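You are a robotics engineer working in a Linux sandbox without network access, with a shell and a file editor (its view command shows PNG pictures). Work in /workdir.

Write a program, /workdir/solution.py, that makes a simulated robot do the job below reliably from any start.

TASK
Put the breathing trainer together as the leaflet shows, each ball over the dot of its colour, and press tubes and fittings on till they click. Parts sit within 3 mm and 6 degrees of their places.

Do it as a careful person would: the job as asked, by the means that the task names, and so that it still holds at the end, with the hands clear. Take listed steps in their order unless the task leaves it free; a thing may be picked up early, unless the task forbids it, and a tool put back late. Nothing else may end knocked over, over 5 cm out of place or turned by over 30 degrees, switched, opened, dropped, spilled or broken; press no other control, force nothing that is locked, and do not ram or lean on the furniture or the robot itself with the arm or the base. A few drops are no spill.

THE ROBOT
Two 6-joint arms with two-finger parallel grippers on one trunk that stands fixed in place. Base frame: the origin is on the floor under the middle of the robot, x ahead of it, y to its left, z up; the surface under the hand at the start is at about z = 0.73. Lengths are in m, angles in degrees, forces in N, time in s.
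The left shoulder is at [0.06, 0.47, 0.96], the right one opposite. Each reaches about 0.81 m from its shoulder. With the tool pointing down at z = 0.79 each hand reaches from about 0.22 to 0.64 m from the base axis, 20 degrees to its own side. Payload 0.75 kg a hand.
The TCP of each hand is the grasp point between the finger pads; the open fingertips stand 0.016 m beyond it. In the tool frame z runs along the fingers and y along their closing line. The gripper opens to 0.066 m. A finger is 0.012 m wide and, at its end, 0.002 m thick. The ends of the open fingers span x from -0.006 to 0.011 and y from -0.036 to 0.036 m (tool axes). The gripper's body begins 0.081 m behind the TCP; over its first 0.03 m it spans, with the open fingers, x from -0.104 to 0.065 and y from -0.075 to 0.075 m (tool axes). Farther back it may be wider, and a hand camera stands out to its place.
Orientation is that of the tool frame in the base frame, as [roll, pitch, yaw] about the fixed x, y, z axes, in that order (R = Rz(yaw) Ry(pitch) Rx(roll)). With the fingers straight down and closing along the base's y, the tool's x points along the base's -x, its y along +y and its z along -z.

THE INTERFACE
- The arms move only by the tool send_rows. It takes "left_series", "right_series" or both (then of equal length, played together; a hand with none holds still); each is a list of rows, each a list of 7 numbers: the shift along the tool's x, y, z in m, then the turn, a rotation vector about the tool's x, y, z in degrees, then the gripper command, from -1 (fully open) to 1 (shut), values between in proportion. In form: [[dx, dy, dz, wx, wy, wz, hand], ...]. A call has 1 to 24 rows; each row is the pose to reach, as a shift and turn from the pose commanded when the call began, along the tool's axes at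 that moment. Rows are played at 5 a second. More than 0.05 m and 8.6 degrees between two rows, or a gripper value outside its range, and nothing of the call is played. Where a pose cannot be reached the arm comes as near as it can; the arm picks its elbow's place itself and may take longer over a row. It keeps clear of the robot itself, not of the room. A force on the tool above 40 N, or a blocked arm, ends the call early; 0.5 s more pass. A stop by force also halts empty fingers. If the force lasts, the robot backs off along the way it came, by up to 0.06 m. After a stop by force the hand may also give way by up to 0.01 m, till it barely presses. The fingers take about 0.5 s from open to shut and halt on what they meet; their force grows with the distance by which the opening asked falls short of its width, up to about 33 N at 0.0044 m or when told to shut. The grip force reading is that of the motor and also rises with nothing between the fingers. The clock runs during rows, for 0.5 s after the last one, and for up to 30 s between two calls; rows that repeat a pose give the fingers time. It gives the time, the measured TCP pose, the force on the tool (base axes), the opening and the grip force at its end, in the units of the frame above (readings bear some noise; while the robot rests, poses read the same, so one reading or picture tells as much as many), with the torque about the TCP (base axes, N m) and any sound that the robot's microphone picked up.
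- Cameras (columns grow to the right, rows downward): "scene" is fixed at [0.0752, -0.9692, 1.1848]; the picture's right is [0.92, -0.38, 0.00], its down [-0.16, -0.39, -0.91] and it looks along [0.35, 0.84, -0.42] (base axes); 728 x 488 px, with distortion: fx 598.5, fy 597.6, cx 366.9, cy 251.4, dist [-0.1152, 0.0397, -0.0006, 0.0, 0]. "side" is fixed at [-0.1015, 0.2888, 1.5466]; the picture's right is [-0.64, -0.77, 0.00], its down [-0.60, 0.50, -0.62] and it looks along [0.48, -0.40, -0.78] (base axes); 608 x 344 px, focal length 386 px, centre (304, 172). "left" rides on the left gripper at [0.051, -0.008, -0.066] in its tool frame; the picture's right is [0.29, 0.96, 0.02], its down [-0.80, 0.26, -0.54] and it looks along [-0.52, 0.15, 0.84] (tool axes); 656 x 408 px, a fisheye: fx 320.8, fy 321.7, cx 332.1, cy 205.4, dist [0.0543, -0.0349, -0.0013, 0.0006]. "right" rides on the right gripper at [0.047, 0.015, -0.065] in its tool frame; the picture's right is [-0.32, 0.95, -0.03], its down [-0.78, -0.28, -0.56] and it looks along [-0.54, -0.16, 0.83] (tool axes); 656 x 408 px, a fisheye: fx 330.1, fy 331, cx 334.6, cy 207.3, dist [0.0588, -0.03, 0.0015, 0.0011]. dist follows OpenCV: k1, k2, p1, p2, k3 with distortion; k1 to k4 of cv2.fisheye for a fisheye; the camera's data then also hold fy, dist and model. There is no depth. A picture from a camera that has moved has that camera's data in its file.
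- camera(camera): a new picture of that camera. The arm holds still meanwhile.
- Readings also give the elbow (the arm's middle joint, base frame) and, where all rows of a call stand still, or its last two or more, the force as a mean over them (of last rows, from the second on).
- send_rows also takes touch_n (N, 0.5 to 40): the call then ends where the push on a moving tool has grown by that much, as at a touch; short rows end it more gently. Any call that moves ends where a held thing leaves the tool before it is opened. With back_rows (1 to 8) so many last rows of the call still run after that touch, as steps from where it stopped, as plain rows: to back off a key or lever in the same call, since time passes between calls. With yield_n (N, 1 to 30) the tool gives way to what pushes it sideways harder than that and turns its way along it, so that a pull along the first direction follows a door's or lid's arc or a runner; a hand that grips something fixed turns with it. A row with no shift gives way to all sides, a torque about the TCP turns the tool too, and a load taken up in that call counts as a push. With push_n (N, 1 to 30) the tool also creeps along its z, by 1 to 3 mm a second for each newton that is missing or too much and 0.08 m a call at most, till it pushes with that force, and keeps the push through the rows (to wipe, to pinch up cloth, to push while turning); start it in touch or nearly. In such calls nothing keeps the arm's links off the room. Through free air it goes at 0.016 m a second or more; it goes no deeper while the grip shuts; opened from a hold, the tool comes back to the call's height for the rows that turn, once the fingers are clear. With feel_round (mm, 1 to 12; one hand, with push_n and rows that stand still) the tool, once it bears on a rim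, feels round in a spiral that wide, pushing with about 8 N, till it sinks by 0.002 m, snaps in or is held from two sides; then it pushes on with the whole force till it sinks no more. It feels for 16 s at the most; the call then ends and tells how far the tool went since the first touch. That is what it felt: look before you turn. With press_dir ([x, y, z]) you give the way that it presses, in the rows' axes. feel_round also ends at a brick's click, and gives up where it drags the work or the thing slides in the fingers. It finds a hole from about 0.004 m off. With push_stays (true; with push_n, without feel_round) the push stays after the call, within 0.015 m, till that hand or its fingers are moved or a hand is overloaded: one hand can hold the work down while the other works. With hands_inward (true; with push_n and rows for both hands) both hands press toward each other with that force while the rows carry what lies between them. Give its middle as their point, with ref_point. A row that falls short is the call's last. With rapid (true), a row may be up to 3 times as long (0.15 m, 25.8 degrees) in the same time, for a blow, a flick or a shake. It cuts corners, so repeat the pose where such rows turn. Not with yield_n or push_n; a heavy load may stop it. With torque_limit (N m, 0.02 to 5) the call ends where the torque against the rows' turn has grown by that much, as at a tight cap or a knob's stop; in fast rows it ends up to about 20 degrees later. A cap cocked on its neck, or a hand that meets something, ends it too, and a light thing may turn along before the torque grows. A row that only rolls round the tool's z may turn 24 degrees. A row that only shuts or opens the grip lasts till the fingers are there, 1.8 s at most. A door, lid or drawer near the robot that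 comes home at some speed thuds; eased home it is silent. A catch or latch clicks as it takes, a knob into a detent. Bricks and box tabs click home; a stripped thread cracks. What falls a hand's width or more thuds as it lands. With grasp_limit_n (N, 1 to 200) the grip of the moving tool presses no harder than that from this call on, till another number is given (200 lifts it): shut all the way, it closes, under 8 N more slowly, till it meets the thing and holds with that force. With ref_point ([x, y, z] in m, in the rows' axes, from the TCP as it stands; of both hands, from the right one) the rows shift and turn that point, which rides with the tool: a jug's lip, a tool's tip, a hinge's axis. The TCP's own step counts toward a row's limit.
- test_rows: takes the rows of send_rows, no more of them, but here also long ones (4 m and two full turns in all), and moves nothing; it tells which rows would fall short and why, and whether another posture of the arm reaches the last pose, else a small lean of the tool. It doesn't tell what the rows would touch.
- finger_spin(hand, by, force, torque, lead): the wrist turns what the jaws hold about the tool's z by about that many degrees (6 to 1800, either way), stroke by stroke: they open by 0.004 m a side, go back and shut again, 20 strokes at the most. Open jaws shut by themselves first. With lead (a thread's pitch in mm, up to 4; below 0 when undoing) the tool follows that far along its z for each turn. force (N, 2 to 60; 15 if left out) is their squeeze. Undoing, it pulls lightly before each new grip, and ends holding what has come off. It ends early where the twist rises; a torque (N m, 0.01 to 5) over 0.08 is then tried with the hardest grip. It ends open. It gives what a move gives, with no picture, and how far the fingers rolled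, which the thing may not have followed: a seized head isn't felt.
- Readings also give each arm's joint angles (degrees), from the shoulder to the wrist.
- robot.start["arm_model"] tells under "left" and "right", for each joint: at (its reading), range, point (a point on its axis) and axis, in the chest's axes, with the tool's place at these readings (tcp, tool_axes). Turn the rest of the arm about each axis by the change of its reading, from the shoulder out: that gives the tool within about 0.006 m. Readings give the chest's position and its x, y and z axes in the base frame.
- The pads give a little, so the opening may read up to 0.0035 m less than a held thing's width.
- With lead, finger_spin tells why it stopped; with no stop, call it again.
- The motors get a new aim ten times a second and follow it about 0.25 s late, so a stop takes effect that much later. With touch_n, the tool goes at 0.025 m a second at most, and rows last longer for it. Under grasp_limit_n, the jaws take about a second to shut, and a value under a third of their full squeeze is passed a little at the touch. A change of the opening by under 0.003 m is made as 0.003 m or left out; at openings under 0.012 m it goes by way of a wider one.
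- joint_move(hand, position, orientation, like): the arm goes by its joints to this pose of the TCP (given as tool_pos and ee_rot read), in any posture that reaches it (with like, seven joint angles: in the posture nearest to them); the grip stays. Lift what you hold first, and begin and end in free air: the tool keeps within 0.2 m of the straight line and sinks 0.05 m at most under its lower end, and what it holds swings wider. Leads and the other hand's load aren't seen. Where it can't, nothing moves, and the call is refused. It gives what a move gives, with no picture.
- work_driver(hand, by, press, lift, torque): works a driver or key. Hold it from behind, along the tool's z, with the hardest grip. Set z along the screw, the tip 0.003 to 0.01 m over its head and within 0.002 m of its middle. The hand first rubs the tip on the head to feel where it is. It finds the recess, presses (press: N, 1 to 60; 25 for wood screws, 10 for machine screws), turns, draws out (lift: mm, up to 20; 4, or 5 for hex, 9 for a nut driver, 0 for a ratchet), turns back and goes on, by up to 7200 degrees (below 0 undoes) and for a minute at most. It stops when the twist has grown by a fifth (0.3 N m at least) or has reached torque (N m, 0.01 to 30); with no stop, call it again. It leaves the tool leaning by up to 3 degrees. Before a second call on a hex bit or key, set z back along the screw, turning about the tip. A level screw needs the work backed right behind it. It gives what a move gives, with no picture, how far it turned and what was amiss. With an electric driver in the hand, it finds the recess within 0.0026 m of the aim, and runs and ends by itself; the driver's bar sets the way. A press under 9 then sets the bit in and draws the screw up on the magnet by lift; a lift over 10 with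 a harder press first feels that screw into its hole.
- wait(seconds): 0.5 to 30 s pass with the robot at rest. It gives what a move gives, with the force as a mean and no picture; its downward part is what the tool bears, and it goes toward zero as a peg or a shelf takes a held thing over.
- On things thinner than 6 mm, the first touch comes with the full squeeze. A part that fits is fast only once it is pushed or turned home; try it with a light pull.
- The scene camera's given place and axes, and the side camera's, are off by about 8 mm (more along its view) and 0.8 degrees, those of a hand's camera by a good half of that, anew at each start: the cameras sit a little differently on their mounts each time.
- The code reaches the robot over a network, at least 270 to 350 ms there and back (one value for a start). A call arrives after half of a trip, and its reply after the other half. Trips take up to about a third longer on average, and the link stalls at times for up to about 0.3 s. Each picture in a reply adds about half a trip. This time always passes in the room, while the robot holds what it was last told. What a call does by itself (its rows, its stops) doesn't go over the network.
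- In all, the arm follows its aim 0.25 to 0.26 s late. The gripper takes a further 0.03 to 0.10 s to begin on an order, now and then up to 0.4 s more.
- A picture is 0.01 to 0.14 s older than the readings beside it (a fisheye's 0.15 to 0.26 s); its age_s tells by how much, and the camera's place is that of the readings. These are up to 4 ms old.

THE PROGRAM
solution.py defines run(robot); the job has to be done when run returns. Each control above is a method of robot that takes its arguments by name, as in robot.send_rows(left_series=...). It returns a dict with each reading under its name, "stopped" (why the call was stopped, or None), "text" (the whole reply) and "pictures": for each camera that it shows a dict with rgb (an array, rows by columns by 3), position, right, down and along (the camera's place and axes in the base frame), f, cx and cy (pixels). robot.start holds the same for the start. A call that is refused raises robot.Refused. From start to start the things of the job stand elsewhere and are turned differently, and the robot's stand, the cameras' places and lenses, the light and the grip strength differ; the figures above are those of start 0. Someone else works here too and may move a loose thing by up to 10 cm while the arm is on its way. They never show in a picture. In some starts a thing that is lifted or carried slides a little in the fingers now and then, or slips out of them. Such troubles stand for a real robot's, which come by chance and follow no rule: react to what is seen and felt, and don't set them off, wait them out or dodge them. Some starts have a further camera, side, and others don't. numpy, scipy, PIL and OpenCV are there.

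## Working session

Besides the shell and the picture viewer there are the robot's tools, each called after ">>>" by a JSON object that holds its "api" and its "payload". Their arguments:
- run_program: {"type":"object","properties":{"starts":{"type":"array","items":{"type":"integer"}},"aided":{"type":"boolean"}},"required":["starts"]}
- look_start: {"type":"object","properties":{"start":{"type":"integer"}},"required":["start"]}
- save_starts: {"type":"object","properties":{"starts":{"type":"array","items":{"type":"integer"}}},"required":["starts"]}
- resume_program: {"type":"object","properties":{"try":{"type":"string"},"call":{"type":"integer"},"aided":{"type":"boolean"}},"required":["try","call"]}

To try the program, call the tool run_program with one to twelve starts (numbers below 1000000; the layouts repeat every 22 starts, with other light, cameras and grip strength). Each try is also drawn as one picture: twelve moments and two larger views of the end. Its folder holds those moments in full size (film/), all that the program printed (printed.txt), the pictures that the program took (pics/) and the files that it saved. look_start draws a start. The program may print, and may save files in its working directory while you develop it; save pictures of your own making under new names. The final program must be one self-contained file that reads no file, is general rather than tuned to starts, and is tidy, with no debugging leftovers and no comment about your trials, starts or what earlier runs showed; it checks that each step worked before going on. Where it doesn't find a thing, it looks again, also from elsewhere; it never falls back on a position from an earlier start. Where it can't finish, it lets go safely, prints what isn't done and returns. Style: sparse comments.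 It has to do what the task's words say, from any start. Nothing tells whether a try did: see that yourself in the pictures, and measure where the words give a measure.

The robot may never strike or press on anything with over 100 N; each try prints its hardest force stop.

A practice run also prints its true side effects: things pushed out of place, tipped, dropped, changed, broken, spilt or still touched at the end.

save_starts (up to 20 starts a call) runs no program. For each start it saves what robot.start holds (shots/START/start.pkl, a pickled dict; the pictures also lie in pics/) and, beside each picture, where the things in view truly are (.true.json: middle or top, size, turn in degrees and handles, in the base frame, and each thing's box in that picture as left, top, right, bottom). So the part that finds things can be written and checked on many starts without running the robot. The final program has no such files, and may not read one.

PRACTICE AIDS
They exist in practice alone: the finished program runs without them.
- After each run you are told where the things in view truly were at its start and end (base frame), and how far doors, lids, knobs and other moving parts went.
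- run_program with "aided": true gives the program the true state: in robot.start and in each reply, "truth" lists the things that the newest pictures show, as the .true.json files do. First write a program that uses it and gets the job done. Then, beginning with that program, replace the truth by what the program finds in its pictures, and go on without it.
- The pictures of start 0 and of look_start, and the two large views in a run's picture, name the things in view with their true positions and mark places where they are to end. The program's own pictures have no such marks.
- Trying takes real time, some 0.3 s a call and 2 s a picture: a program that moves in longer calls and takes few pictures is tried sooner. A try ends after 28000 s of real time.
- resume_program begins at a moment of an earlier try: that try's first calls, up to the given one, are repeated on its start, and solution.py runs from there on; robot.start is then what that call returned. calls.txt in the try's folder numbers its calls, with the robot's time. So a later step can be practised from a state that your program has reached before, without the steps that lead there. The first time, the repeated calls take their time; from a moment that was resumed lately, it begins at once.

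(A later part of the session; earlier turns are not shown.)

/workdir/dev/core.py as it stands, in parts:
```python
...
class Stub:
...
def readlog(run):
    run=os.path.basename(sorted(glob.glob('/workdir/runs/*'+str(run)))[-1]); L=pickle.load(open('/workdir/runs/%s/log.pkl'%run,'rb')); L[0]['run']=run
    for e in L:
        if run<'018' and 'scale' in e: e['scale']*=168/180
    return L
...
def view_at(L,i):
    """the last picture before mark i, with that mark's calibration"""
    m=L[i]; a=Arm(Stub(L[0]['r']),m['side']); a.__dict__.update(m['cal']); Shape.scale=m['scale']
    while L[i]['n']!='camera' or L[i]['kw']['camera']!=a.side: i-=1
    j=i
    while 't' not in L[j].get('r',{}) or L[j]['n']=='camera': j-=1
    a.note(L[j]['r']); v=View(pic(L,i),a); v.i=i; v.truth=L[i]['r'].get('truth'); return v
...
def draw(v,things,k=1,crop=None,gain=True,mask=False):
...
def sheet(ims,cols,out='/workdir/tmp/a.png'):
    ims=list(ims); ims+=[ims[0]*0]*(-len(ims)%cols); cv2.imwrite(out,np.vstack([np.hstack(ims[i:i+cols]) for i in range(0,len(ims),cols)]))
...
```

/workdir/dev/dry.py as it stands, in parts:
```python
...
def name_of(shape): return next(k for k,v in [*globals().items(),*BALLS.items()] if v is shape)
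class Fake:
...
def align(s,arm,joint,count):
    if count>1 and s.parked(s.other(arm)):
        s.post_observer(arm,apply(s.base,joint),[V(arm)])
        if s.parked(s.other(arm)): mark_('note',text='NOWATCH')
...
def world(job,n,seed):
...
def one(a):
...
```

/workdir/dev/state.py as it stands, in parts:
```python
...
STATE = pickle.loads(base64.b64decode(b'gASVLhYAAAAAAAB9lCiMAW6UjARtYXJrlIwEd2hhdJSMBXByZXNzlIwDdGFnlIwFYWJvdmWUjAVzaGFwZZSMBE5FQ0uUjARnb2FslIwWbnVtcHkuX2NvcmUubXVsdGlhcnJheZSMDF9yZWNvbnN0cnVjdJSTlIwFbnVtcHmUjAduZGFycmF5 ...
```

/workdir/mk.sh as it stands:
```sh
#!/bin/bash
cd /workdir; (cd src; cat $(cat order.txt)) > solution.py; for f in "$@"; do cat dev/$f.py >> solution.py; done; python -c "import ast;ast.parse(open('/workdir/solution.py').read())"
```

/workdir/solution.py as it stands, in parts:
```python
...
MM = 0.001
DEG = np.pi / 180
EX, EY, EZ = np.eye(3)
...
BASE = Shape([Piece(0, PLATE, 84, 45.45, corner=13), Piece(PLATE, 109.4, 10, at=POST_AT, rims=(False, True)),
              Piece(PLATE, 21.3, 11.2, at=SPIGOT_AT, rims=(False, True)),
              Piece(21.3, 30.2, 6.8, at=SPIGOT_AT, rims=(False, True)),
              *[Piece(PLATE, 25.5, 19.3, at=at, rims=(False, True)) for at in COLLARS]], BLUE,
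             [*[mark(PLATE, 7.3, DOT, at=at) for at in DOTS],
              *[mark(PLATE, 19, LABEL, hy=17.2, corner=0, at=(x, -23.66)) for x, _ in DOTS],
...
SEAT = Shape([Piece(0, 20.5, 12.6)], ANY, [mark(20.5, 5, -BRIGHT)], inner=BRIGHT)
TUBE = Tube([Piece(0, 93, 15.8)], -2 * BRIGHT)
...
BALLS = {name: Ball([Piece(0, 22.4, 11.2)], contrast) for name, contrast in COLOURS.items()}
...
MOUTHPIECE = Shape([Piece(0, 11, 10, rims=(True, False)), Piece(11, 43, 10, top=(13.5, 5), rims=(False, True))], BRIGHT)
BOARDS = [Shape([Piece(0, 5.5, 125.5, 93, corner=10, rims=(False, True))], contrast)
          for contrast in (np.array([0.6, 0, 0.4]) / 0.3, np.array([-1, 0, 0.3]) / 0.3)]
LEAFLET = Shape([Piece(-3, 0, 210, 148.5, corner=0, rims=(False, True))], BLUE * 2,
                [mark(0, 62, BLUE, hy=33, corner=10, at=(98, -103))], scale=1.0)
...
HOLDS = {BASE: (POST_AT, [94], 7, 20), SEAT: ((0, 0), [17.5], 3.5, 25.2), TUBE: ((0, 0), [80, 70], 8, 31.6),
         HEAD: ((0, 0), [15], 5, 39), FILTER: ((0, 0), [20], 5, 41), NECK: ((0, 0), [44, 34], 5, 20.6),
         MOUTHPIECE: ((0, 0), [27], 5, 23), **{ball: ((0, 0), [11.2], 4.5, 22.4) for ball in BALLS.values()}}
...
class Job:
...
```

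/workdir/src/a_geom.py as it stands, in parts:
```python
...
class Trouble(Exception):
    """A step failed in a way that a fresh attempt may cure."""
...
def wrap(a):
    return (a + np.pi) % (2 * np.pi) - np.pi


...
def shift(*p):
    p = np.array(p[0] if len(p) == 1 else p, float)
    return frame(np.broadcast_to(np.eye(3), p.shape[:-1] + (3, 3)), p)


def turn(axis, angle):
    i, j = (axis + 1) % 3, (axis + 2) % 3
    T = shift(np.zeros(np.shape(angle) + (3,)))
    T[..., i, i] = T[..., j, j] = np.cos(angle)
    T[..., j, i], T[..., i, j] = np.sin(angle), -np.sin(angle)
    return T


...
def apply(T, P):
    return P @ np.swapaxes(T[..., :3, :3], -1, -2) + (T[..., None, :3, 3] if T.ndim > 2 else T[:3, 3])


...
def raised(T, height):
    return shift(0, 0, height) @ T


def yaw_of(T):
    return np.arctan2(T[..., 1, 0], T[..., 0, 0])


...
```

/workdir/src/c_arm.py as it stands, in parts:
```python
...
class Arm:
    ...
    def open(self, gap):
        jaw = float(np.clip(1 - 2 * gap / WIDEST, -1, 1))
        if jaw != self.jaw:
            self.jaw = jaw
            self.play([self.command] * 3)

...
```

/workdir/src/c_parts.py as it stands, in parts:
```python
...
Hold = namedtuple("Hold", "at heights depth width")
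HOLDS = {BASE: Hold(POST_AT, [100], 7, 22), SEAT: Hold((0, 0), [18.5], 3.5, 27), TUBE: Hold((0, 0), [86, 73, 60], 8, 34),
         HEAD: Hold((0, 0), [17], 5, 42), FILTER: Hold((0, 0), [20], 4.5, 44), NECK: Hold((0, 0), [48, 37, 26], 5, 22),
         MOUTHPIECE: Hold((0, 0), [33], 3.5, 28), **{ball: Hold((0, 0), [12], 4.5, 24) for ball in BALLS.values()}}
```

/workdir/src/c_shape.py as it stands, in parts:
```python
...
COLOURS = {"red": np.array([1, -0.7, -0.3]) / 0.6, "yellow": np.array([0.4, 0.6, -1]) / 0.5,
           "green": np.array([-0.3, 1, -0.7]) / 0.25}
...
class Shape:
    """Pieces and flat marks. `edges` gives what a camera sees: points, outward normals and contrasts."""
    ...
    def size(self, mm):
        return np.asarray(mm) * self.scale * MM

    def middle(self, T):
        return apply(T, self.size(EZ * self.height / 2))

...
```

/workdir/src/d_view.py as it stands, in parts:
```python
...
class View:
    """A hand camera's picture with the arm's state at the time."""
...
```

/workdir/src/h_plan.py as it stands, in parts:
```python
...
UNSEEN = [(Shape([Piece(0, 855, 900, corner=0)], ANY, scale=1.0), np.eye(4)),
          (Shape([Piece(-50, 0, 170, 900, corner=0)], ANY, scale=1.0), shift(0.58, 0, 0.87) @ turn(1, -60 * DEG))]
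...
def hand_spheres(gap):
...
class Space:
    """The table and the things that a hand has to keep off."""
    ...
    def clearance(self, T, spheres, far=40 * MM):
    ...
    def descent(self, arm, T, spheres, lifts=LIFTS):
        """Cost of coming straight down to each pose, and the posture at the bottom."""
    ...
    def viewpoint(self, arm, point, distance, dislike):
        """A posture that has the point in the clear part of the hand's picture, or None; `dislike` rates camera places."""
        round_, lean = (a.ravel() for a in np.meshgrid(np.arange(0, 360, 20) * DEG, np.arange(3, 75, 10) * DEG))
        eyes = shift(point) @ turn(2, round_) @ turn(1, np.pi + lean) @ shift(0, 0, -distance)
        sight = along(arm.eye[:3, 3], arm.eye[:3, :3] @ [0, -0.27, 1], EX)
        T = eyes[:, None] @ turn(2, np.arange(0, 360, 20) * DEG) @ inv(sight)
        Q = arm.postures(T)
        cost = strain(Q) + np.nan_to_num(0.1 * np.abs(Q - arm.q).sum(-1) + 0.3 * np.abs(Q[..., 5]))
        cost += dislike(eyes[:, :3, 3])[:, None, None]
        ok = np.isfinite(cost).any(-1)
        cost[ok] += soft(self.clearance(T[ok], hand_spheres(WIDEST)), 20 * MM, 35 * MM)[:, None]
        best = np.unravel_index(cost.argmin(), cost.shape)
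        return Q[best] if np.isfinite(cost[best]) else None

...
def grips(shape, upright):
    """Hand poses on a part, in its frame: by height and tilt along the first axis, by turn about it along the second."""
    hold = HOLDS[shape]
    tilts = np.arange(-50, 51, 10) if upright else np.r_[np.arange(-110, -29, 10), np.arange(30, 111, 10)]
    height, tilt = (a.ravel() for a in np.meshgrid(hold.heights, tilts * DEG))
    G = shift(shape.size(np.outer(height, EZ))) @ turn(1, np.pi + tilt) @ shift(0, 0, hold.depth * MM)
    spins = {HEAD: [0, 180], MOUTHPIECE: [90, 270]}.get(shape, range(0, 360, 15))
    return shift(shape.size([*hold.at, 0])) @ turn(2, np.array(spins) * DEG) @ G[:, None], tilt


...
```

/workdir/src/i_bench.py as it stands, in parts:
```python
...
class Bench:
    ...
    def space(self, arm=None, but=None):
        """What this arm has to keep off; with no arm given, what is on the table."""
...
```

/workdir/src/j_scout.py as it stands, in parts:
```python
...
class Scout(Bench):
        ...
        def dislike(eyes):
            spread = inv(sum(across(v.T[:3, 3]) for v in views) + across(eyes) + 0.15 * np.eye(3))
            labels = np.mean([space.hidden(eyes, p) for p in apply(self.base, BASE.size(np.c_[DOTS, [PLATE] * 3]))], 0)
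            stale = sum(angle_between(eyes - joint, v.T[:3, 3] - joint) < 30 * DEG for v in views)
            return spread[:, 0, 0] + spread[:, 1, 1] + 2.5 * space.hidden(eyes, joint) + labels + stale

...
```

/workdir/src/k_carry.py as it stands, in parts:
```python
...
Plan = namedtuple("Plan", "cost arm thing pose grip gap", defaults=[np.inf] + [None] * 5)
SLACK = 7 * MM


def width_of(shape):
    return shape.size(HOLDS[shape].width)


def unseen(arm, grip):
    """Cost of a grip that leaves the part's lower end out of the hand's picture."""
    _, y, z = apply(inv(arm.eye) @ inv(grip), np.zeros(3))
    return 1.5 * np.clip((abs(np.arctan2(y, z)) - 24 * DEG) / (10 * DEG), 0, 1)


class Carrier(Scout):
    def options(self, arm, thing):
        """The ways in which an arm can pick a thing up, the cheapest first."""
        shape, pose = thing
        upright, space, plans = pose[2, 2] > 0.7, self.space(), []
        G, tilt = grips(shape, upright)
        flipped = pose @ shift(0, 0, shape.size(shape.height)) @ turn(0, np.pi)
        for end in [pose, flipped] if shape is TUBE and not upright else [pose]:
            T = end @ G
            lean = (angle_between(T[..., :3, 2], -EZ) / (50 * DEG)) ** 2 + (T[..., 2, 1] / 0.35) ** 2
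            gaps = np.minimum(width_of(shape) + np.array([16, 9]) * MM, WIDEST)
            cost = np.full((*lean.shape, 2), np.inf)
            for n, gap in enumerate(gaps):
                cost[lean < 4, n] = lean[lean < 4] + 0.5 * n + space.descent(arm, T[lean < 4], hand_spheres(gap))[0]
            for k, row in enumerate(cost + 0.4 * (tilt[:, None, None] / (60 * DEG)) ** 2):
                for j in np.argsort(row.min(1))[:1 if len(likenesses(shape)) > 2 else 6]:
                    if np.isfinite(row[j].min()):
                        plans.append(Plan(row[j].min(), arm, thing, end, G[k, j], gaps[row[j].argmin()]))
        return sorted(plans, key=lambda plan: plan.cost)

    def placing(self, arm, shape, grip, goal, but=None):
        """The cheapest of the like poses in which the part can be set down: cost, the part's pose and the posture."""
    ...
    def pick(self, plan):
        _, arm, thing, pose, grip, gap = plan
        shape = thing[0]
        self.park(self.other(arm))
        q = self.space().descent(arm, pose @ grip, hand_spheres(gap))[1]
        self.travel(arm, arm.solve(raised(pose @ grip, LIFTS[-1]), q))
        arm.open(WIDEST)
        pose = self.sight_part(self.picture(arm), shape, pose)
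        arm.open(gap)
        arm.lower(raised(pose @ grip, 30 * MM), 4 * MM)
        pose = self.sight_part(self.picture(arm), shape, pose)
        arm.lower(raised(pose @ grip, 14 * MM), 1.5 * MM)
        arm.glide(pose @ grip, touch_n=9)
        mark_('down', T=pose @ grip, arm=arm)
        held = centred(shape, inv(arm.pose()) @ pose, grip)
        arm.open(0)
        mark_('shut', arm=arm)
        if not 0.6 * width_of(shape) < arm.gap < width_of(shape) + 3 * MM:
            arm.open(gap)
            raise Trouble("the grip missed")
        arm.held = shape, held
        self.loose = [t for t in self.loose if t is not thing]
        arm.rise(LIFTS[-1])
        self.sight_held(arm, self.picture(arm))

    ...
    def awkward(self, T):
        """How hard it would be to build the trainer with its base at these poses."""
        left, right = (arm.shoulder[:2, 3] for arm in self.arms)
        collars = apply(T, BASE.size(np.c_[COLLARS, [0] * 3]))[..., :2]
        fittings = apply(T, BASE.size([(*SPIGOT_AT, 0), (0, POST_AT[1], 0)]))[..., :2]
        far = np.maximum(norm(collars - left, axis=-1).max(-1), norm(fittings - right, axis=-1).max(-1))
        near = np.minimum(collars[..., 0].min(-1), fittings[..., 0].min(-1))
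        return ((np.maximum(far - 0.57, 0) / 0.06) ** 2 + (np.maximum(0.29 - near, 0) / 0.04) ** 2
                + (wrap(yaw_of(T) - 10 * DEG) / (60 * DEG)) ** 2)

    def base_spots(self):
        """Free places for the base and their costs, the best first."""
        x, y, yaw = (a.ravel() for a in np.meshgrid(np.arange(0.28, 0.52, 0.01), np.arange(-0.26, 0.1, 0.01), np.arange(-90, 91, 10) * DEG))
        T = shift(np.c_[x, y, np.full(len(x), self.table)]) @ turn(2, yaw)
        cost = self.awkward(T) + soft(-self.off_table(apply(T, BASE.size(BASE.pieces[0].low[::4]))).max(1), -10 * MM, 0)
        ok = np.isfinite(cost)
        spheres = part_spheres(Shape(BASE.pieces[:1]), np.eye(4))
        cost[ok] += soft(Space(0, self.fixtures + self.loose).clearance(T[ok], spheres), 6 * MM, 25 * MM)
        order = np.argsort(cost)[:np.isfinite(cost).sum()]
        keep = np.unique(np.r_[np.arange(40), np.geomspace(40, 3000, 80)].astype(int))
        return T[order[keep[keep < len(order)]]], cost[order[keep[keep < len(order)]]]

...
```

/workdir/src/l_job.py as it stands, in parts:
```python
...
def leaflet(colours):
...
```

```bash
cd /workdir/dev; cat > m1.py <<'E'
__name__='x'
exec(open('dry.py').read())
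__name__='__main__'
job=Job(Fake(0)); job.fixtures=[]; job.table=.73; S=leaflet(COLOURS)
def cost(k,arm,tilts,h):
    st=S[k]; job.fitted=[(s.shape,s.home) for s in S[:k]]; G,t=grips(st.shape,st.shape is SEAT); n=len(t)//len(HOLDS[st.shape].heights)
    return [job.placing(arm,st.shape,G[i,0],job.base@st.home)[0]+unseen(arm,G[i,0]) for i in range(h*n,h*n+n) if round(t[i]/DEG) in tilts]
def cell(a):
    x,y,yaw=a; job.base=shift(x,y,.73)@turn(2,yaw*DEG); T=(-70,-60,-50,50,60,70)
    return max(min(cost(k,job.arms[0],T,0)) for k in(3,4,5)),min(cost(11,job.arms[1],T,1)),min(cost(12,job.arms[1],T,0))
xs=(.3,.35,.4,.45); ys=(.05,0,-.05,-.1,-.15); yaws=(-60,-40,-20,0,20,40,60)
R=np.array(Pool(2).map(cell,list(itertools.product(xs,ys,yaws)))).reshape(4,5,7,3)
print('yaws',yaws)
for i,x in enumerate(xs):
    for j,y in enumerate(ys): print(x,'%5.2f'%y,' | '.join(' '.join('%3.1f'%c for c in R[i,j,:,k]) for k in range(3)))
E
OMP_NUM_THREADS=1 timeout 550 python m1.py
```

```text
yaws (-60, -40, -20, 0, 20, 40, 60)
0.3  0.05 3.7 2.5 1.9 1.7 1.7 1.7 1.7 | 1.5 0.5 0.3 0.3 0.3 0.3 0.3 | 0.3 0.5 inf 0.5 0.3 0.3 0.3
0.3  0.00 inf 3.1 2.2 1.8 1.7 1.7 1.7 | 1.4 0.5 0.3 0.3 0.2 0.2 0.2 | 0.3 0.5 1.1 0.4 0.3 0.3 0.3
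0.3 -0.05 inf 4.6 2.3 1.8 1.8 1.8 1.7 | 1.3 0.4 0.3 0.3 0.2 0.2 0.2 | 0.3 0.4 0.8 0.4 0.3 0.3 0.2
0.3 -0.10 inf inf 3.1 2.1 1.8 1.8 1.8 | 1.2 0.4 0.3 0.3 0.2 0.2 0.2 | 0.4 0.4 0.7 0.4 0.3 0.3 0.2
0.3 -0.15 inf inf inf 2.3 1.9 1.8 1.8 | 1.2 0.4 0.3 0.3 0.2 0.2 0.2 | 0.4 0.4 0.5 0.4 0.3 0.2 0.3
0.35  0.05 inf 3.3 2.2 1.8 1.7 1.7 1.7 | 0.5 0.4 0.3 0.3 0.3 0.3 0.3 | 0.3 0.4 0.5 0.4 0.3 0.3 0.6
0.35  0.00 inf inf 2.5 1.8 1.7 1.7 1.7 | 0.7 0.4 0.3 0.3 0.2 0.3 0.2 | 0.3 0.4 0.4 0.4 0.3 0.3 0.3
0.35 -0.05 inf inf 3.1 2.2 1.8 1.8 1.8 | 0.7 0.4 0.3 0.3 0.2 0.2 0.2 | 0.4 0.4 0.4 0.4 0.3 0.3 0.3
0.35 -0.10 inf inf 4.5 2.3 1.9 1.8 1.8 | 0.6 0.4 0.3 0.3 0.2 0.2 0.2 | 0.4 0.4 0.4 0.4 0.3 0.3 0.3
0.35 -0.15 inf inf inf 3.1 2.0 1.8 1.9 | 0.4 0.3 0.3 0.3 0.2 0.2 0.2 | 0.4 0.4 0.4 0.4 0.3 0.2 0.3
0.4  0.05 inf inf 3.1 2.0 1.7 1.7 1.7 | 0.3 0.3 0.3 0.3 0.3 0.3 0.3 | 0.3 0.5 0.5 0.3 0.3 0.3 0.9
0.4  0.00 inf inf 3.3 2.2 1.8 1.8 1.7 | 0.3 0.3 0.3 0.3 0.3 0.3 0.3 | 0.3 0.4 0.4 0.4 0.3 0.3 0.3
0.4 -0.05 inf inf inf 2.4 1.8 1.8 1.8 | 0.3 0.3 0.3 0.3 0.3 0.2 0.3 | 0.4 0.4 0.4 0.4 0.3 0.3 0.3
0.4 -0.10 inf inf inf 3.1 2.1 1.8 1.9 | 0.3 0.3 0.3 0.3 0.2 0.2 0.2 | 0.4 0.4 0.4 0.4 0.3 0.3 0.3
0.4 -0.15 inf inf inf 4.5 2.3 2.0 2.0 | 0.3 0.3 0.3 0.2 0.2 0.2 0.2 | 0.4 0.4 0.4 0.3 0.3 0.2 0.3
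0.45  0.05 inf inf 4.1 2.3 1.8 1.8 1.7 | 0.3 0.3 0.3 0.3 0.3 0.3 0.3 | 0.3 0.7 0.5 0.3 0.3 1.0 inf
0.45  0.00 inf inf inf 2.9 1.9 1.8 1.8 | 0.3 0.3 0.3 0.3 0.3 0.3 0.3 | 0.3 0.5 0.4 0.3 0.3 0.3 0.3
0.45 -0.05 inf inf inf 3.2 2.2 1.8 1.8 | 0.3 0.3 0.3 0.3 0.3 0.3 0.3 | 0.4 0.4 0.4 0.3 0.3 0.3 0.3
0.45 -0.10 inf inf inf inf 2.3 1.9 1.9 | 0.3 0.3 0.3 0.3 0.2 0.3 0.3 | 0.5 0.4 0.4 0.3 0.3 0.3 0.3
0.45 -0.15 inf inf inf inf 3.5 2.1 2.3 | 0.3 0.3 0.3 0.2 0.2 0.2 0.3 | 0.4 0.4 0.4 0.3 0.3 0.3 0.3
```

```bash
cd /workdir/dev; cat > m2.py <<'E'
__name__='x'
exec(open('dry.py').read())
__name__='__main__'
job=Job(Fake(0)); job.fixtures=[(LEAFLET,shift(.59,-.15,.73)@turn(2,-np.pi/2)@turn(0,60*DEG)@shift(0,.1485,0))]; job.table=.73; S=leaflet(COLOURS); arm=job.arms[0]
G,t=grips(TUBE,False)
for x,y in((.35,-.03),(.38,-.1)):
 for yaw in(0,20,40,60,80):
  job.base=shift(x,y,.73)@turn(2,yaw*DEG); out=''
  for order in((3,4,5),(5,4,3),(4,3,5)):
    job.fitted=[(s.shape,s.home) for s in S[:3]]; out+=' |'
    for k in order:
        c,pose,q,i=min(((*job.placing(arm,TUBE,G[i,0],job.base@S[k].home),i) for i in range(len(t)) if round(t[i]/DEG) in(-70,-60,60,70) and unseen(arm,G[i,0])<.1),key=lambda r:r[0])
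        T=pose@G[i,0]; out+=' %.1f(%d az%4d c%.1f)'%(c,t[i]/DEG,np.arctan2(*(inv(job.base)@T)[1::-1,2])/DEG,1e3*job.space().clearance(T,hand_spheres(width_of(TUBE))))
        job.fitted.append((TUBE,S[k].home))
  print(x,y,yaw,out)
job=Job(Fake(3)); world(job,3,0); th=[t for t in job.loose if t[0] is MOUTHPIECE][0]; print(th[1],job.table,[(name_of(s),s.middle(T)) for s,T in job.loose if norm(s.middle(T)-th[1][:3,3])<.1]); print(apply(inv(job.fixtures[1][1]),MOUTHPIECE.middle(th[1]))*1e3)
E
OMP_NUM_THREADS=1 timeout 550 python m2.py
```

```text
0.35 -0.03 0  | 0.4(59 az-135 c11.6) 0.5(59 az-120 c8.1) 0.5(59 az-120 c8.1) | 0.4(59 az-105 c40.0) 0.6(70 az -74 c7.6) 2.0(70 az -90 c3.5) | 0.4(59 az-120 c40.0) 2.0(70 az -90 c3.5) 0.5(59 az-120 c8.1)
0.35 -0.03 20  | 0.4(59 az-150 c15.3) 0.4(59 az-150 c13.2) 0.4(59 az-135 c9.7) | 0.4(59 az-135 c40.0) 0.5(59 az -60 c8.1) 2.3(59 az -90 c2.8) | 0.4(59 az-150 c40.0) 2.3(59 az -90 c2.8) 0.4(59 az-135 c9.7)
0.35 -0.03 40  | 0.4(59 az-165 c19.8) 0.4(59 az-165 c17.6) 0.4(59 az-165 c17.6) | 0.4(59 az-165 c40.0) 0.6(59 az 180 c4.0) inf(59 az 180 c-3.7) | 0.4(59 az-165 c40.0) 0.5(59 az 180 c4.0) 0.4(59 az-165 c17.6)
0.35 -0.03 60  | 0.4(59 az-180 c24.6) 0.4(59 az 165 c17.6) 0.4(59 az 165 c17.6) | 0.4(59 az 165 c40.0) 0.4(59 az-180 c4.0) inf(59 az-180 c-3.7) | 0.4(59 az 165 c40.0) 0.4(59 az-180 c4.0) 0.4(59 az 165 c17.6)
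0.35 -0.03 80  | 0.4(59 az 149 c15.3) 0.4(59 az 149 c13.2) 0.4(59 az 149 c13.2) | 0.4(59 az 149 c40.0) 0.5(59 az-180 c4.0) inf(59 az-180 c-3.7) | 0.4(59 az 149 c40.0) 0.5(59 az-180 c4.0) 0.4(59 az 149 c13.2)
0.38 -0.1 0  | 0.5(59 az-105 c8.7) 0.7(59 az-105 c6.7) 1.3(59 az-105 c6.7) | 0.5(59 az -90 c40.0) 0.6(70 az -74 c7.6) 2.0(70 az -90 c3.5) | 0.4(59 az-105 c40.0) 2.0(70 az -90 c3.5) 1.3(59 az-105 c6.7)
0.38 -0.1 20  | 0.4(59 az-135 c11.6) 0.5(59 az-120 c8.1) 0.5(59 az-120 c8.1) | 0.4(59 az-120 c40.0) 0.6(70 az -60 c8.2) 2.5(70 az -90 c3.5) | 0.5(59 az-120 c40.0) 2.5(70 az -90 c3.5) 0.5(59 az-120 c8.1)
0.38 -0.1 40  | 0.4(59 az-150 c15.3) 0.4(59 az-150 c13.2) 0.4(59 az-150 c13.2) | 0.4(59 az -45 c7.2) 0.5(59 az -60 c8.1) 2.0(70 az -90 c3.5) | 0.4(59 az-150 c40.0) 2.0(70 az -90 c3.5) 0.4(59 az-150 c13.2)
0.38 -0.1 60  | 0.4(59 az-165 c19.8) 0.4(59 az-165 c17.6) 0.4(59 az-165 c17.6) | 0.4(59 az -60 c18.8) 0.6(59 az-180 c4.0) inf(59 az-180 c-3.7) | 0.4(59 az-165 c40.0) 1.1(59 az-180 c4.0) 0.4(59 az-165 c17.6)
0.38 -0.1 80  | 0.5(59 az-180 c24.6) 0.4(59 az 165 c17.6) 0.4(59 az 165 c17.6) | 0.4(59 az 165 c40.0) 0.5(59 az-180 c4.0) inf(59 az-180 c-3.7) | 0.4(59 az 165 c40.0) 0.5(59 az-180 c4.0) 0.4(59 az 165 c17.6)
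[[ 1.   -0.   -0.03  0.38]
 [-0.03 -0.12 -0.99 -0.23]
 [-0.    0.99 -0.12  0.74]
 [ 0.    0.    0.    1.  ]] 0.73 [('MOUTHPIECE', array([ 0.38, -0.25,  0.74]))]
[-136.91   97.22    8.  ]
```

```bash
cd /workdir; python - <<'E'
p='/workdir/src/k_carry.py'; s=open(p).read()
s=s.replace("space.descent(arm, T[lean < 4], hand_spheres(gap))[0]","space.descent(arm, raised(T[lean < 4], GIVE), hand_spheres(gap))[0]")
s=s.replace("q = self.space().descent(arm, pose @ grip, hand_spheres(gap))[1]","q = self.space().descent(arm, raised(pose @ grip, GIVE), hand_spheres(gap))[1]")
s=s.replace("SLACK = 7 * MM\n","SLACK = 7 * MM\nGIVE = 1.5 * MM\n")
s=s.replace("G, tilt = grips(shape, upright)","G, dislike = grips(shape, upright)")
s=s.replace("cost + 0.4 * (tilt[:, None, None] / (60 * DEG)) ** 2","cost + dislike[:, None, None]")
s=s.replace("0.6 * width_of","0.55 * width_of")
s=s.replace("(wrap(yaw_of(T) - 10 * DEG) / (60 * DEG)) ** 2","(np.maximum(np.abs(wrap(yaw_of(T) - 40 * DEG)) - 20 * DEG, 0) / (30 * DEG)) ** 2")
s=s.replace("np.arange(-90, 91, 10) * DEG))","np.arange(-70, 151, 10) * DEG))")
open(p,'w').write(s)
p='/workdir/src/h_plan.py'; s=open(p).read()
s=s.replace('''    """Hand poses on a part, in its frame: by height and tilt along the first axis, by turn about it along the second."""''','''    """Hand poses on a part, by height and tilt along the first axis and by turn along the second, and a cost for each row."""''')
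s=s.replace('''    height, tilt = (a.ravel() for a in np.meshgrid(hold.heights, tilts * DEG))
    G = shift(shape.size(np.outer(height, EZ)))''','''    rank, tilt = (a.ravel() for a in np.meshgrid(range(len(hold.heights)), tilts * DEG))
    G = shift(shape.size(np.outer(np.take(hold.heights, rank), EZ)))''')
s=s.replace("@ G[:, None], tilt\n","@ G[:, None], 0.37 * tilt ** 2 + 0.2 * rank ** 2\n")
open(p,'w').write(s)
p='/workdir/src/c_parts.py'; s=open(p).read()
s=s.replace("[86, 73, 60]","[76, 88, 62]").replace("[48, 37, 26]","[37, 48, 26]").replace("[33], 3.5, 28","[33, 22, 10], 3.5, 28")
open(p,'w').write(s)
E
cd dev; cat > m3.py <<'E'
__name__='x'
exec(open('dry.py').read())
_v=Space.viewpoint
def vp(s,arm,point,distance,dislike):
    q=_v(s,arm,point,distance,dislike)
    if distance==.21:
        if q is None: print('none',[ _v(s,arm,point,d,dislike) is not None for d in(.23,.25,.27,.3)])
        else:
            e=(arm.pose(q)@arm.eye)[:3,3]; print(arm.side,(e-point)*1e3,dislike(e[None]),q/DEG)
    return q
Space.viewpoint=vp
print(one((2,0)))
E
python m3.py
```

```text
left [-34.87 197.77  61.4 ] [4.91] [-45.08  31.42 114.76  73.08 -35.49 -45.71]
right [ -34.87 -197.77   61.4 ] [1.47] [ 28.26  23.99 130.97 -72.45 -41.4   30.12]
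right [ -34.87 -197.77   61.4 ] [1.47] [ 32.11  24.49 130.59 -58.   -38.12   2.3 ]
right [ -34.87 -197.77   61.4 ] [1.4] [ 32.56  18.12 142.09 -52.36 -40.91  -4.47]
right [ -34.87 -197.77   61.4 ] [1.35] [ 32.31  20.44 136.47 -55.83 -39.05  -0.23]
right [ -34.87 -197.77   61.4 ] [1.35] [ 32.11  22.92 130.71 -59.61 -37.36   4.33]
left [ 32.49 184.27  95.34] [3.01] [ -39.75   33.3   121.11 -128.89   56.39  -54.95]
left [-34.87 197.77  61.4 ] [5.06] [-48.87  33.15 109.25  74.48 -32.31 -51.1 ]
left [ 77.11  28.06 193.31] [2.95] [ -49.13   53.68   42.24  -32.13   75.54 -128.46]
left [-57.19  99.05 176.12] [2.16] [-58.37  37.86  60.82 -14.5   65.   -11.53]
 2 v9 3.4>0.3 (0.36 -0.07 29)  S0.5 S0.6 S0.6 T1.2l6 T2.5l6 T3.0l6 r0.3 y0.5 g0.5 H0.0 F0.1 N1.3r8 M1.6r7 n75 t13
```

```bash
cd /workdir; python - <<'E'
p='/workdir/src/h_plan.py'; s=open(p).read()
s=s.replace("np.arange(3, 75, 10) * DEG","np.arange(3, 65, 10) * DEG")
open(p,'w').write(s)
E
cat > dev/log.py <<'E'

import os as _os, pickle as _pk, time as _time, traceback as _tb
np.set_printoptions(precision=2, suppress=True, linewidth=200)
LOG = []; STATE = globals().get("STATE", {}); _LAST = [0]
def name_of(shape):
    return next((k for k, v in [*globals().items(), *BALLS.items(), ('B0', BOARDS[0]), ('B1', BOARDS[1]), ('U0', UNSEEN[0][0]), ('U1', UNSEEN[1][0])] if v is shape), None)
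def shape_of(n): return {'B0': BOARDS[0], 'B1': BOARDS[1], 'U0': UNSEEN[0][0], 'U1': UNSEEN[1][0], **BALLS, **globals()}[n]
class Logged:
    def __init__(s, r): s._r = r; s.start = dict(r.start, **STATE.get("start", {})); s.Refused = r.Refused; LOG.append(dict(n='start', kw={}, r=dict(s.start))); s.truth = r.start.get('truth')
    def __getattr__(s, n):
        def call(**kw):
            if len(LOG) > 3200: raise KeyError('too long')
            try: r = getattr(s._r, n)(**kw)
            except s.Refused as e:
                LOG.append(dict(n=n, kw=kw, refused=str(e))); raise
            LOG.append(dict(n=n, kw=kw, r=dict(r)))
            if r.get('pictures'):
                _os.makedirs('mine', exist_ok=True); LOG[-1]['r']['pictures'] = {}; _LAST[0] = len(LOG) - 1
                for k, p in r['pictures'].items():
                    f = 'mine/%04d_%s.png' % (len(LOG) - 1, k); cv2.imwrite(f, np.ascontiguousarray(p['rgb'][..., ::-1])); LOG[-1]['r']['pictures'][k] = dict(p, rgb=f)
            if r.get('truth'): s.truth = r['truth']
            return r
        return call
_vi = View.__init__
def _vinit(s, *a): _vi(s, *a); s.index = _LAST[0]
View.__init__ = _vinit
_names = lambda things: [(name_of(s), T) for s, T in things]
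_ARM = ('eye', 'offset', 'flex', 'root', 'tip', 'heading', 'friction', 'doubt', 'jaw', 'command', 'clicks')
def mark_(n, **kw):
    if 'shape' in kw: kw['shape'] = name_of(kw['shape'])
    for k in ('loose', 'fitted'):
        if k in kw: kw[k] = _names(kw[k])
    if 'arm' in kw:
        a = kw.pop('arm'); kw.update(side=a.side, pose=a.pose(), gap=a.gap, cal={k: a.__dict__[k] for k in _ARM[:5]}, command=a.command.copy(), q=a.q.copy(), held=a.held and a.held[1], force=a.force)
    if 'job' in kw:
        j = kw.pop('job'); kw.update(table=j.table, base=j.base, things={k: _names(j.__dict__[k]) for k in ('fixtures', 'loose', 'fitted')},
            arms=[copy.deepcopy(dict({k: a.__dict__[k] for k in _ARM}, held=a.held and _names([a.held])[0])) for a in j.arms])
    if kw.get('problem') is not None:
        kw['where'] = [f.name for f in _tb.extract_tb(kw['problem'].__traceback__)][1:]; kw['problem'] = str(kw['problem'])
    LOG.append(dict(n='mark', what=n, scale=Shape.scale, **kw))
    if n == 'attempt':
        dump()
        if STATE.get('name') == kw['name'] and kw['attempt'] < STATE['attempt']: raise Trouble('resumed')
def dump(): _pk.dump(LOG, open('log.pkl', 'wb'))
if STATE:
    def _survey(j, scatter):
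        Shape.scale, j.table, j.base = STATE['scale'], STATE['table'], STATE['base']
        for k in ('fixtures', 'loose'): j.__dict__[k] = [(shape_of(s), T) for s, T in STATE['things'][k]]
        for a, d in zip(j.arms, STATE['arms']): a.__dict__.update(d); a.held = a.held and (shape_of(a.held[0]), a.held[1])
        return list(COLOURS)
    Job.survey = _survey; _fit = Job.fit
    def _fit2(j, step):
        k = len(j.fitted) - len(STATE['things']['fitted'])
        if 0 <= k < STATE.get('count', 99): _fit(j, step)
    Job.fit = _fit2
_run = run
def run(robot):
    try: _run(Logged(robot))
    except Exception: _tb.print_exc(limit=-3)
    dump()
E
cat > dev/rs.py <<'E'
from core import *
import base64
L=readlog(sys.argv[1]); i=int(sys.argv[2]); m=dict(L[i]); assert 'things' in m
if len(sys.argv)>3: m['count']=int(sys.argv[3])
s=L[0]['r']; m['start']=dict(arm_model=s['arm_model'],pictures={k:dict(p,rgb=None) for k,p in s['pictures'].items()}); m['start']['chest position']=s['chest position']
print(L[0]['run'],'call',sum(e['n']!='mark' and 'refused' not in e for e in L[1:i]))
open('/workdir/dev/state.py','w').write('\nimport base64, pickle\nSTATE = pickle.loads(base64.b64decode(%r))\n'%base64.b64encode(pickle.dumps(m)))
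E
cd dev; cat > t14.py <<'E'
# offline check of align() on the pictures of run 012_115
exec(open("core.py").read())
M=[]
def mark_(n,**k): M.append((n,k))
L=readlog('012_start115'); ims=[]
idx=[i for i,e in enumerate(L) if e.get('what')=='joint']
for i,k in ((120,0),(269,2),(336,3),(473,5),(542,6),(689,9),(754,10),(823,11)):
    m=L[i]; job=Job(Stub(L[0]['r'])); Shape.scale=m['scale']; job.table=[e for e in L if e.get('what')=='survey'][0]['table']; job.base=m['base']; S=leaflet(COLOURS); job.fitted=[(s.shape,s.home) for s in S[:k]]
    vs={}
    for j in (i-1,i-2):
        v=view_at(L,j); v.index=v.i; vs[v.arm.side]=v; job.arms[v.arm.side=='right']=v.arm
    arm=vs[m['side']].arm; h=[e for e in L[:i] if e.get('what')=='held'][-2]; arm.held=S[k].shape,h['T0']
    job.picture=lambda a:copy.copy(vs[a.side]); job.post_observer=lambda *a:None; M.clear(); t0=time.time()
    job.align(arm,raised(S[k].home,S[k].entry)[:3,3],2); J=M[-1][1]
    print(m['shape'],[(n,round(k['score'],2),k['seen']) for n,k in M[:-1]],J['tally'],(inv(job.base)@arm.pose()@arm.held[1]-S[k].home)[:3,3]*1e3,'%.1f'%(time.time()-t0))
    for side,_,T in J['cams'][:2]:
        v=copy.copy(vs[side]); v.T=T; ims.append(draw(v,[(S[k].shape,J['T']),(BASE,J['base'])],1.2,360))
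sheet(ims,4)
E
python t14.py 2>&1 | sed 's/np.float64//g; s/array//g'
```

```text
SEAT [('held', (0.46), ((44.0), 0, (0.41))), ('base', (0.66), (237.0)), ('base', (0.79), (417.0))] [([24.5, 44. ]), ([30.29, 40.  ])] [ 0.99 -0.13 20.9 ] 0.3
SEAT [('held', (0.52), ((42.0), 0, (0.39))), ('base', (0.73), (216.0)), ('base', (0.83), (337.0))] [([26.47, 42.  ]), ([29.13, 42.  ])] [-0.62 -0.64 21.69] 0.3
TUBE [('held', (0.44), ((128.0), 0, (0.27))), ('base', (0.69), (124.0)), ('base', (0.82), (317.0))] [([ 59.24, 132.  ]), ([ 59.45, 124.  ])] [ 0.01 -0.52 35.84] 0.3
TUBE [('held', (0.36), ((144.0), 0, (0.3))), ('base', (0.62), (220.0)), ('base', (0.82), (312.0))] [([ 50.93, 145.  ]), ([ 55.99, 120.  ])] [ 0.02  1.3  32.85] 0.3
red [('held', (0.27), ((15.0), 0, (0.35))), ('base', (0.68), (276.0)), ('base', (0.77), (322.0))] [([ 8.74, 15.  ]), ([12.14, 17.  ])] [ 0.12  1.04 90.53] 0.3
HEAD [('held', (0.73), ((54.0), 0, (0.63))), ('base', (0.84), (88.0)), ('base', (0.7), (191.0))] [([45.74, 54.  ]), ([ 66.72, 100.  ])] [-0.72  0.96 17.55] 0.4
FILTER [('held', (0.41), ((78.0), 0, (0.44))), ('base', (0.75), (244.0)), ('base', (0.65), (139.0))] [([35.68, 79.  ]), ([15.4, 60. ])] [-0.18 -2.01 22.67] 0.4
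NECK [('held', (0.4), ((44.0), 0, (0.38))), ('base', (0.72), (137.0)), ('base', (0.66), (130.0))] [([23.63, 44.  ]), ([4.93, 6.  ])] [-0.84 -3.11 20.74] 0.4
```

View /workdir/tmp/a.png

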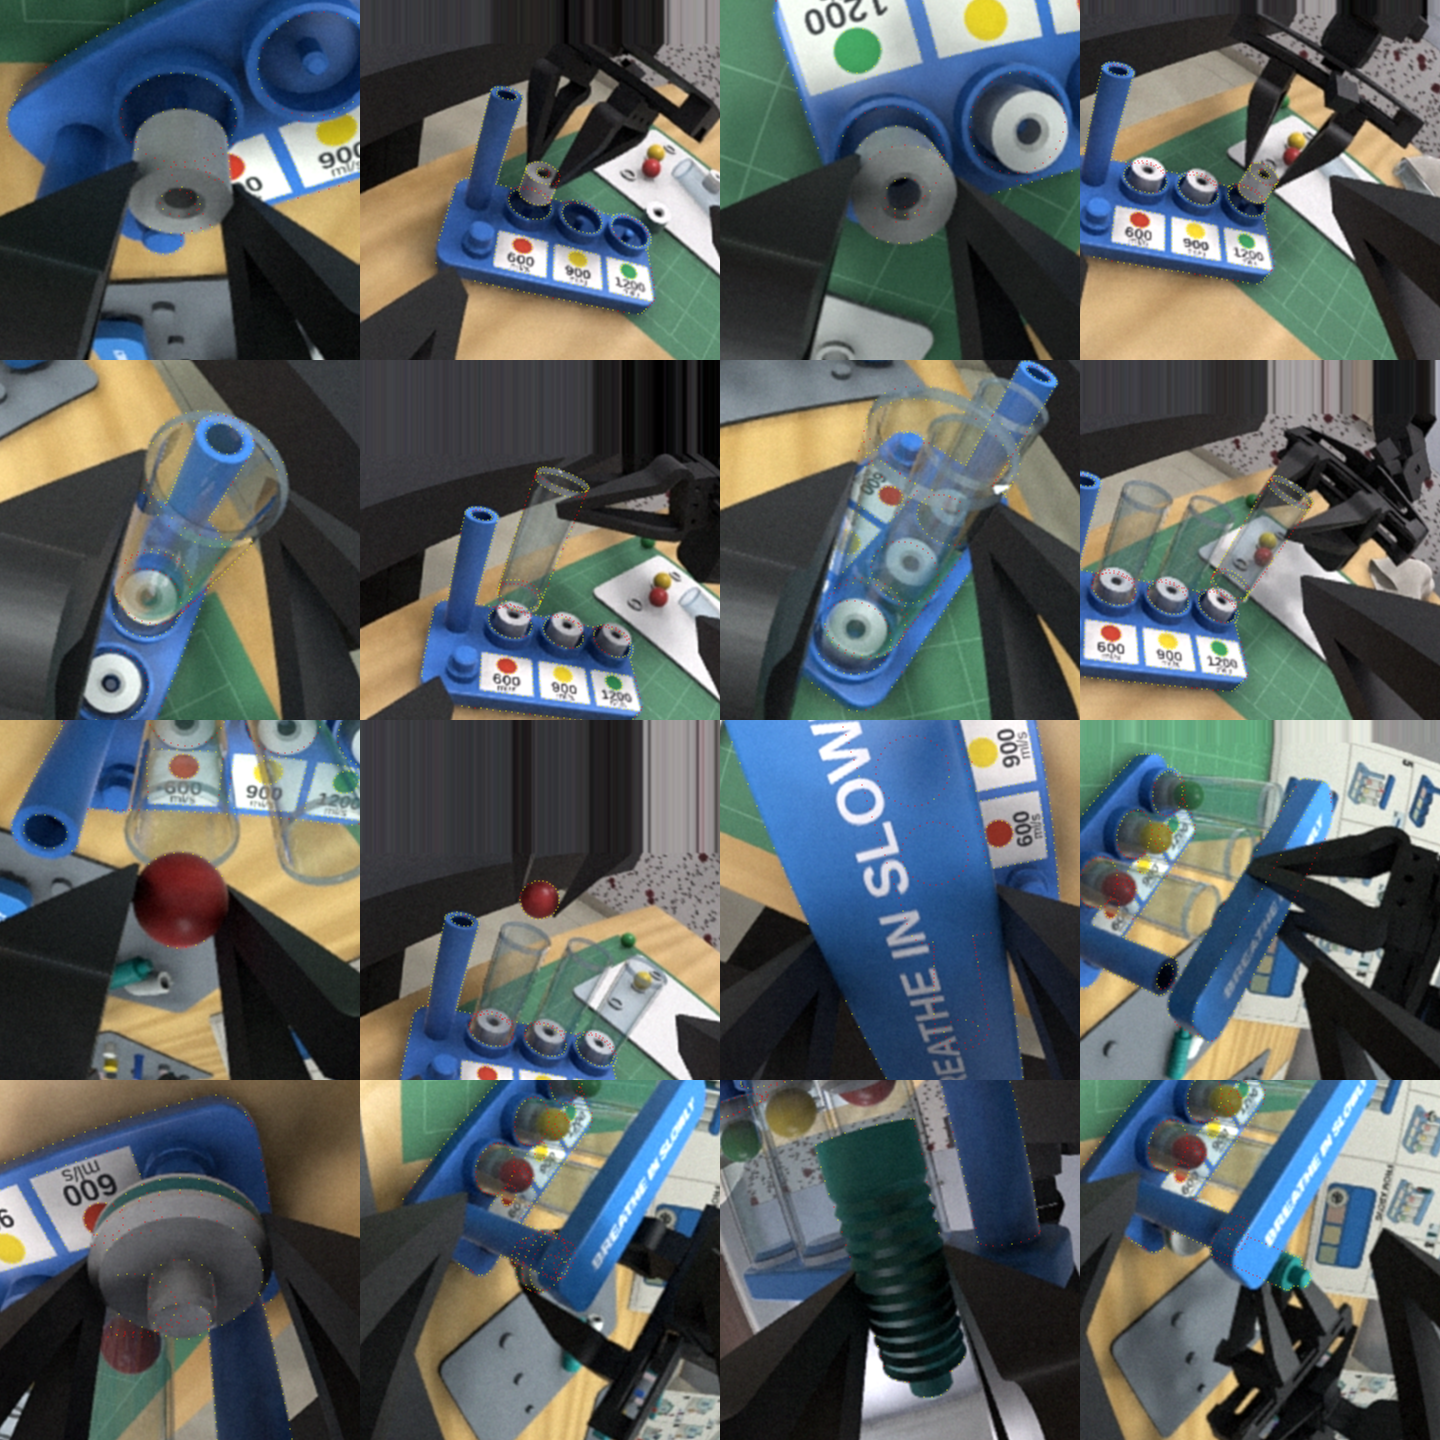

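```bash
cd /workdir; ./mk.sh log; python -m pyflakes solution.py 2>&1 | head
```

```text
python3.13: No module named pyflakes
```

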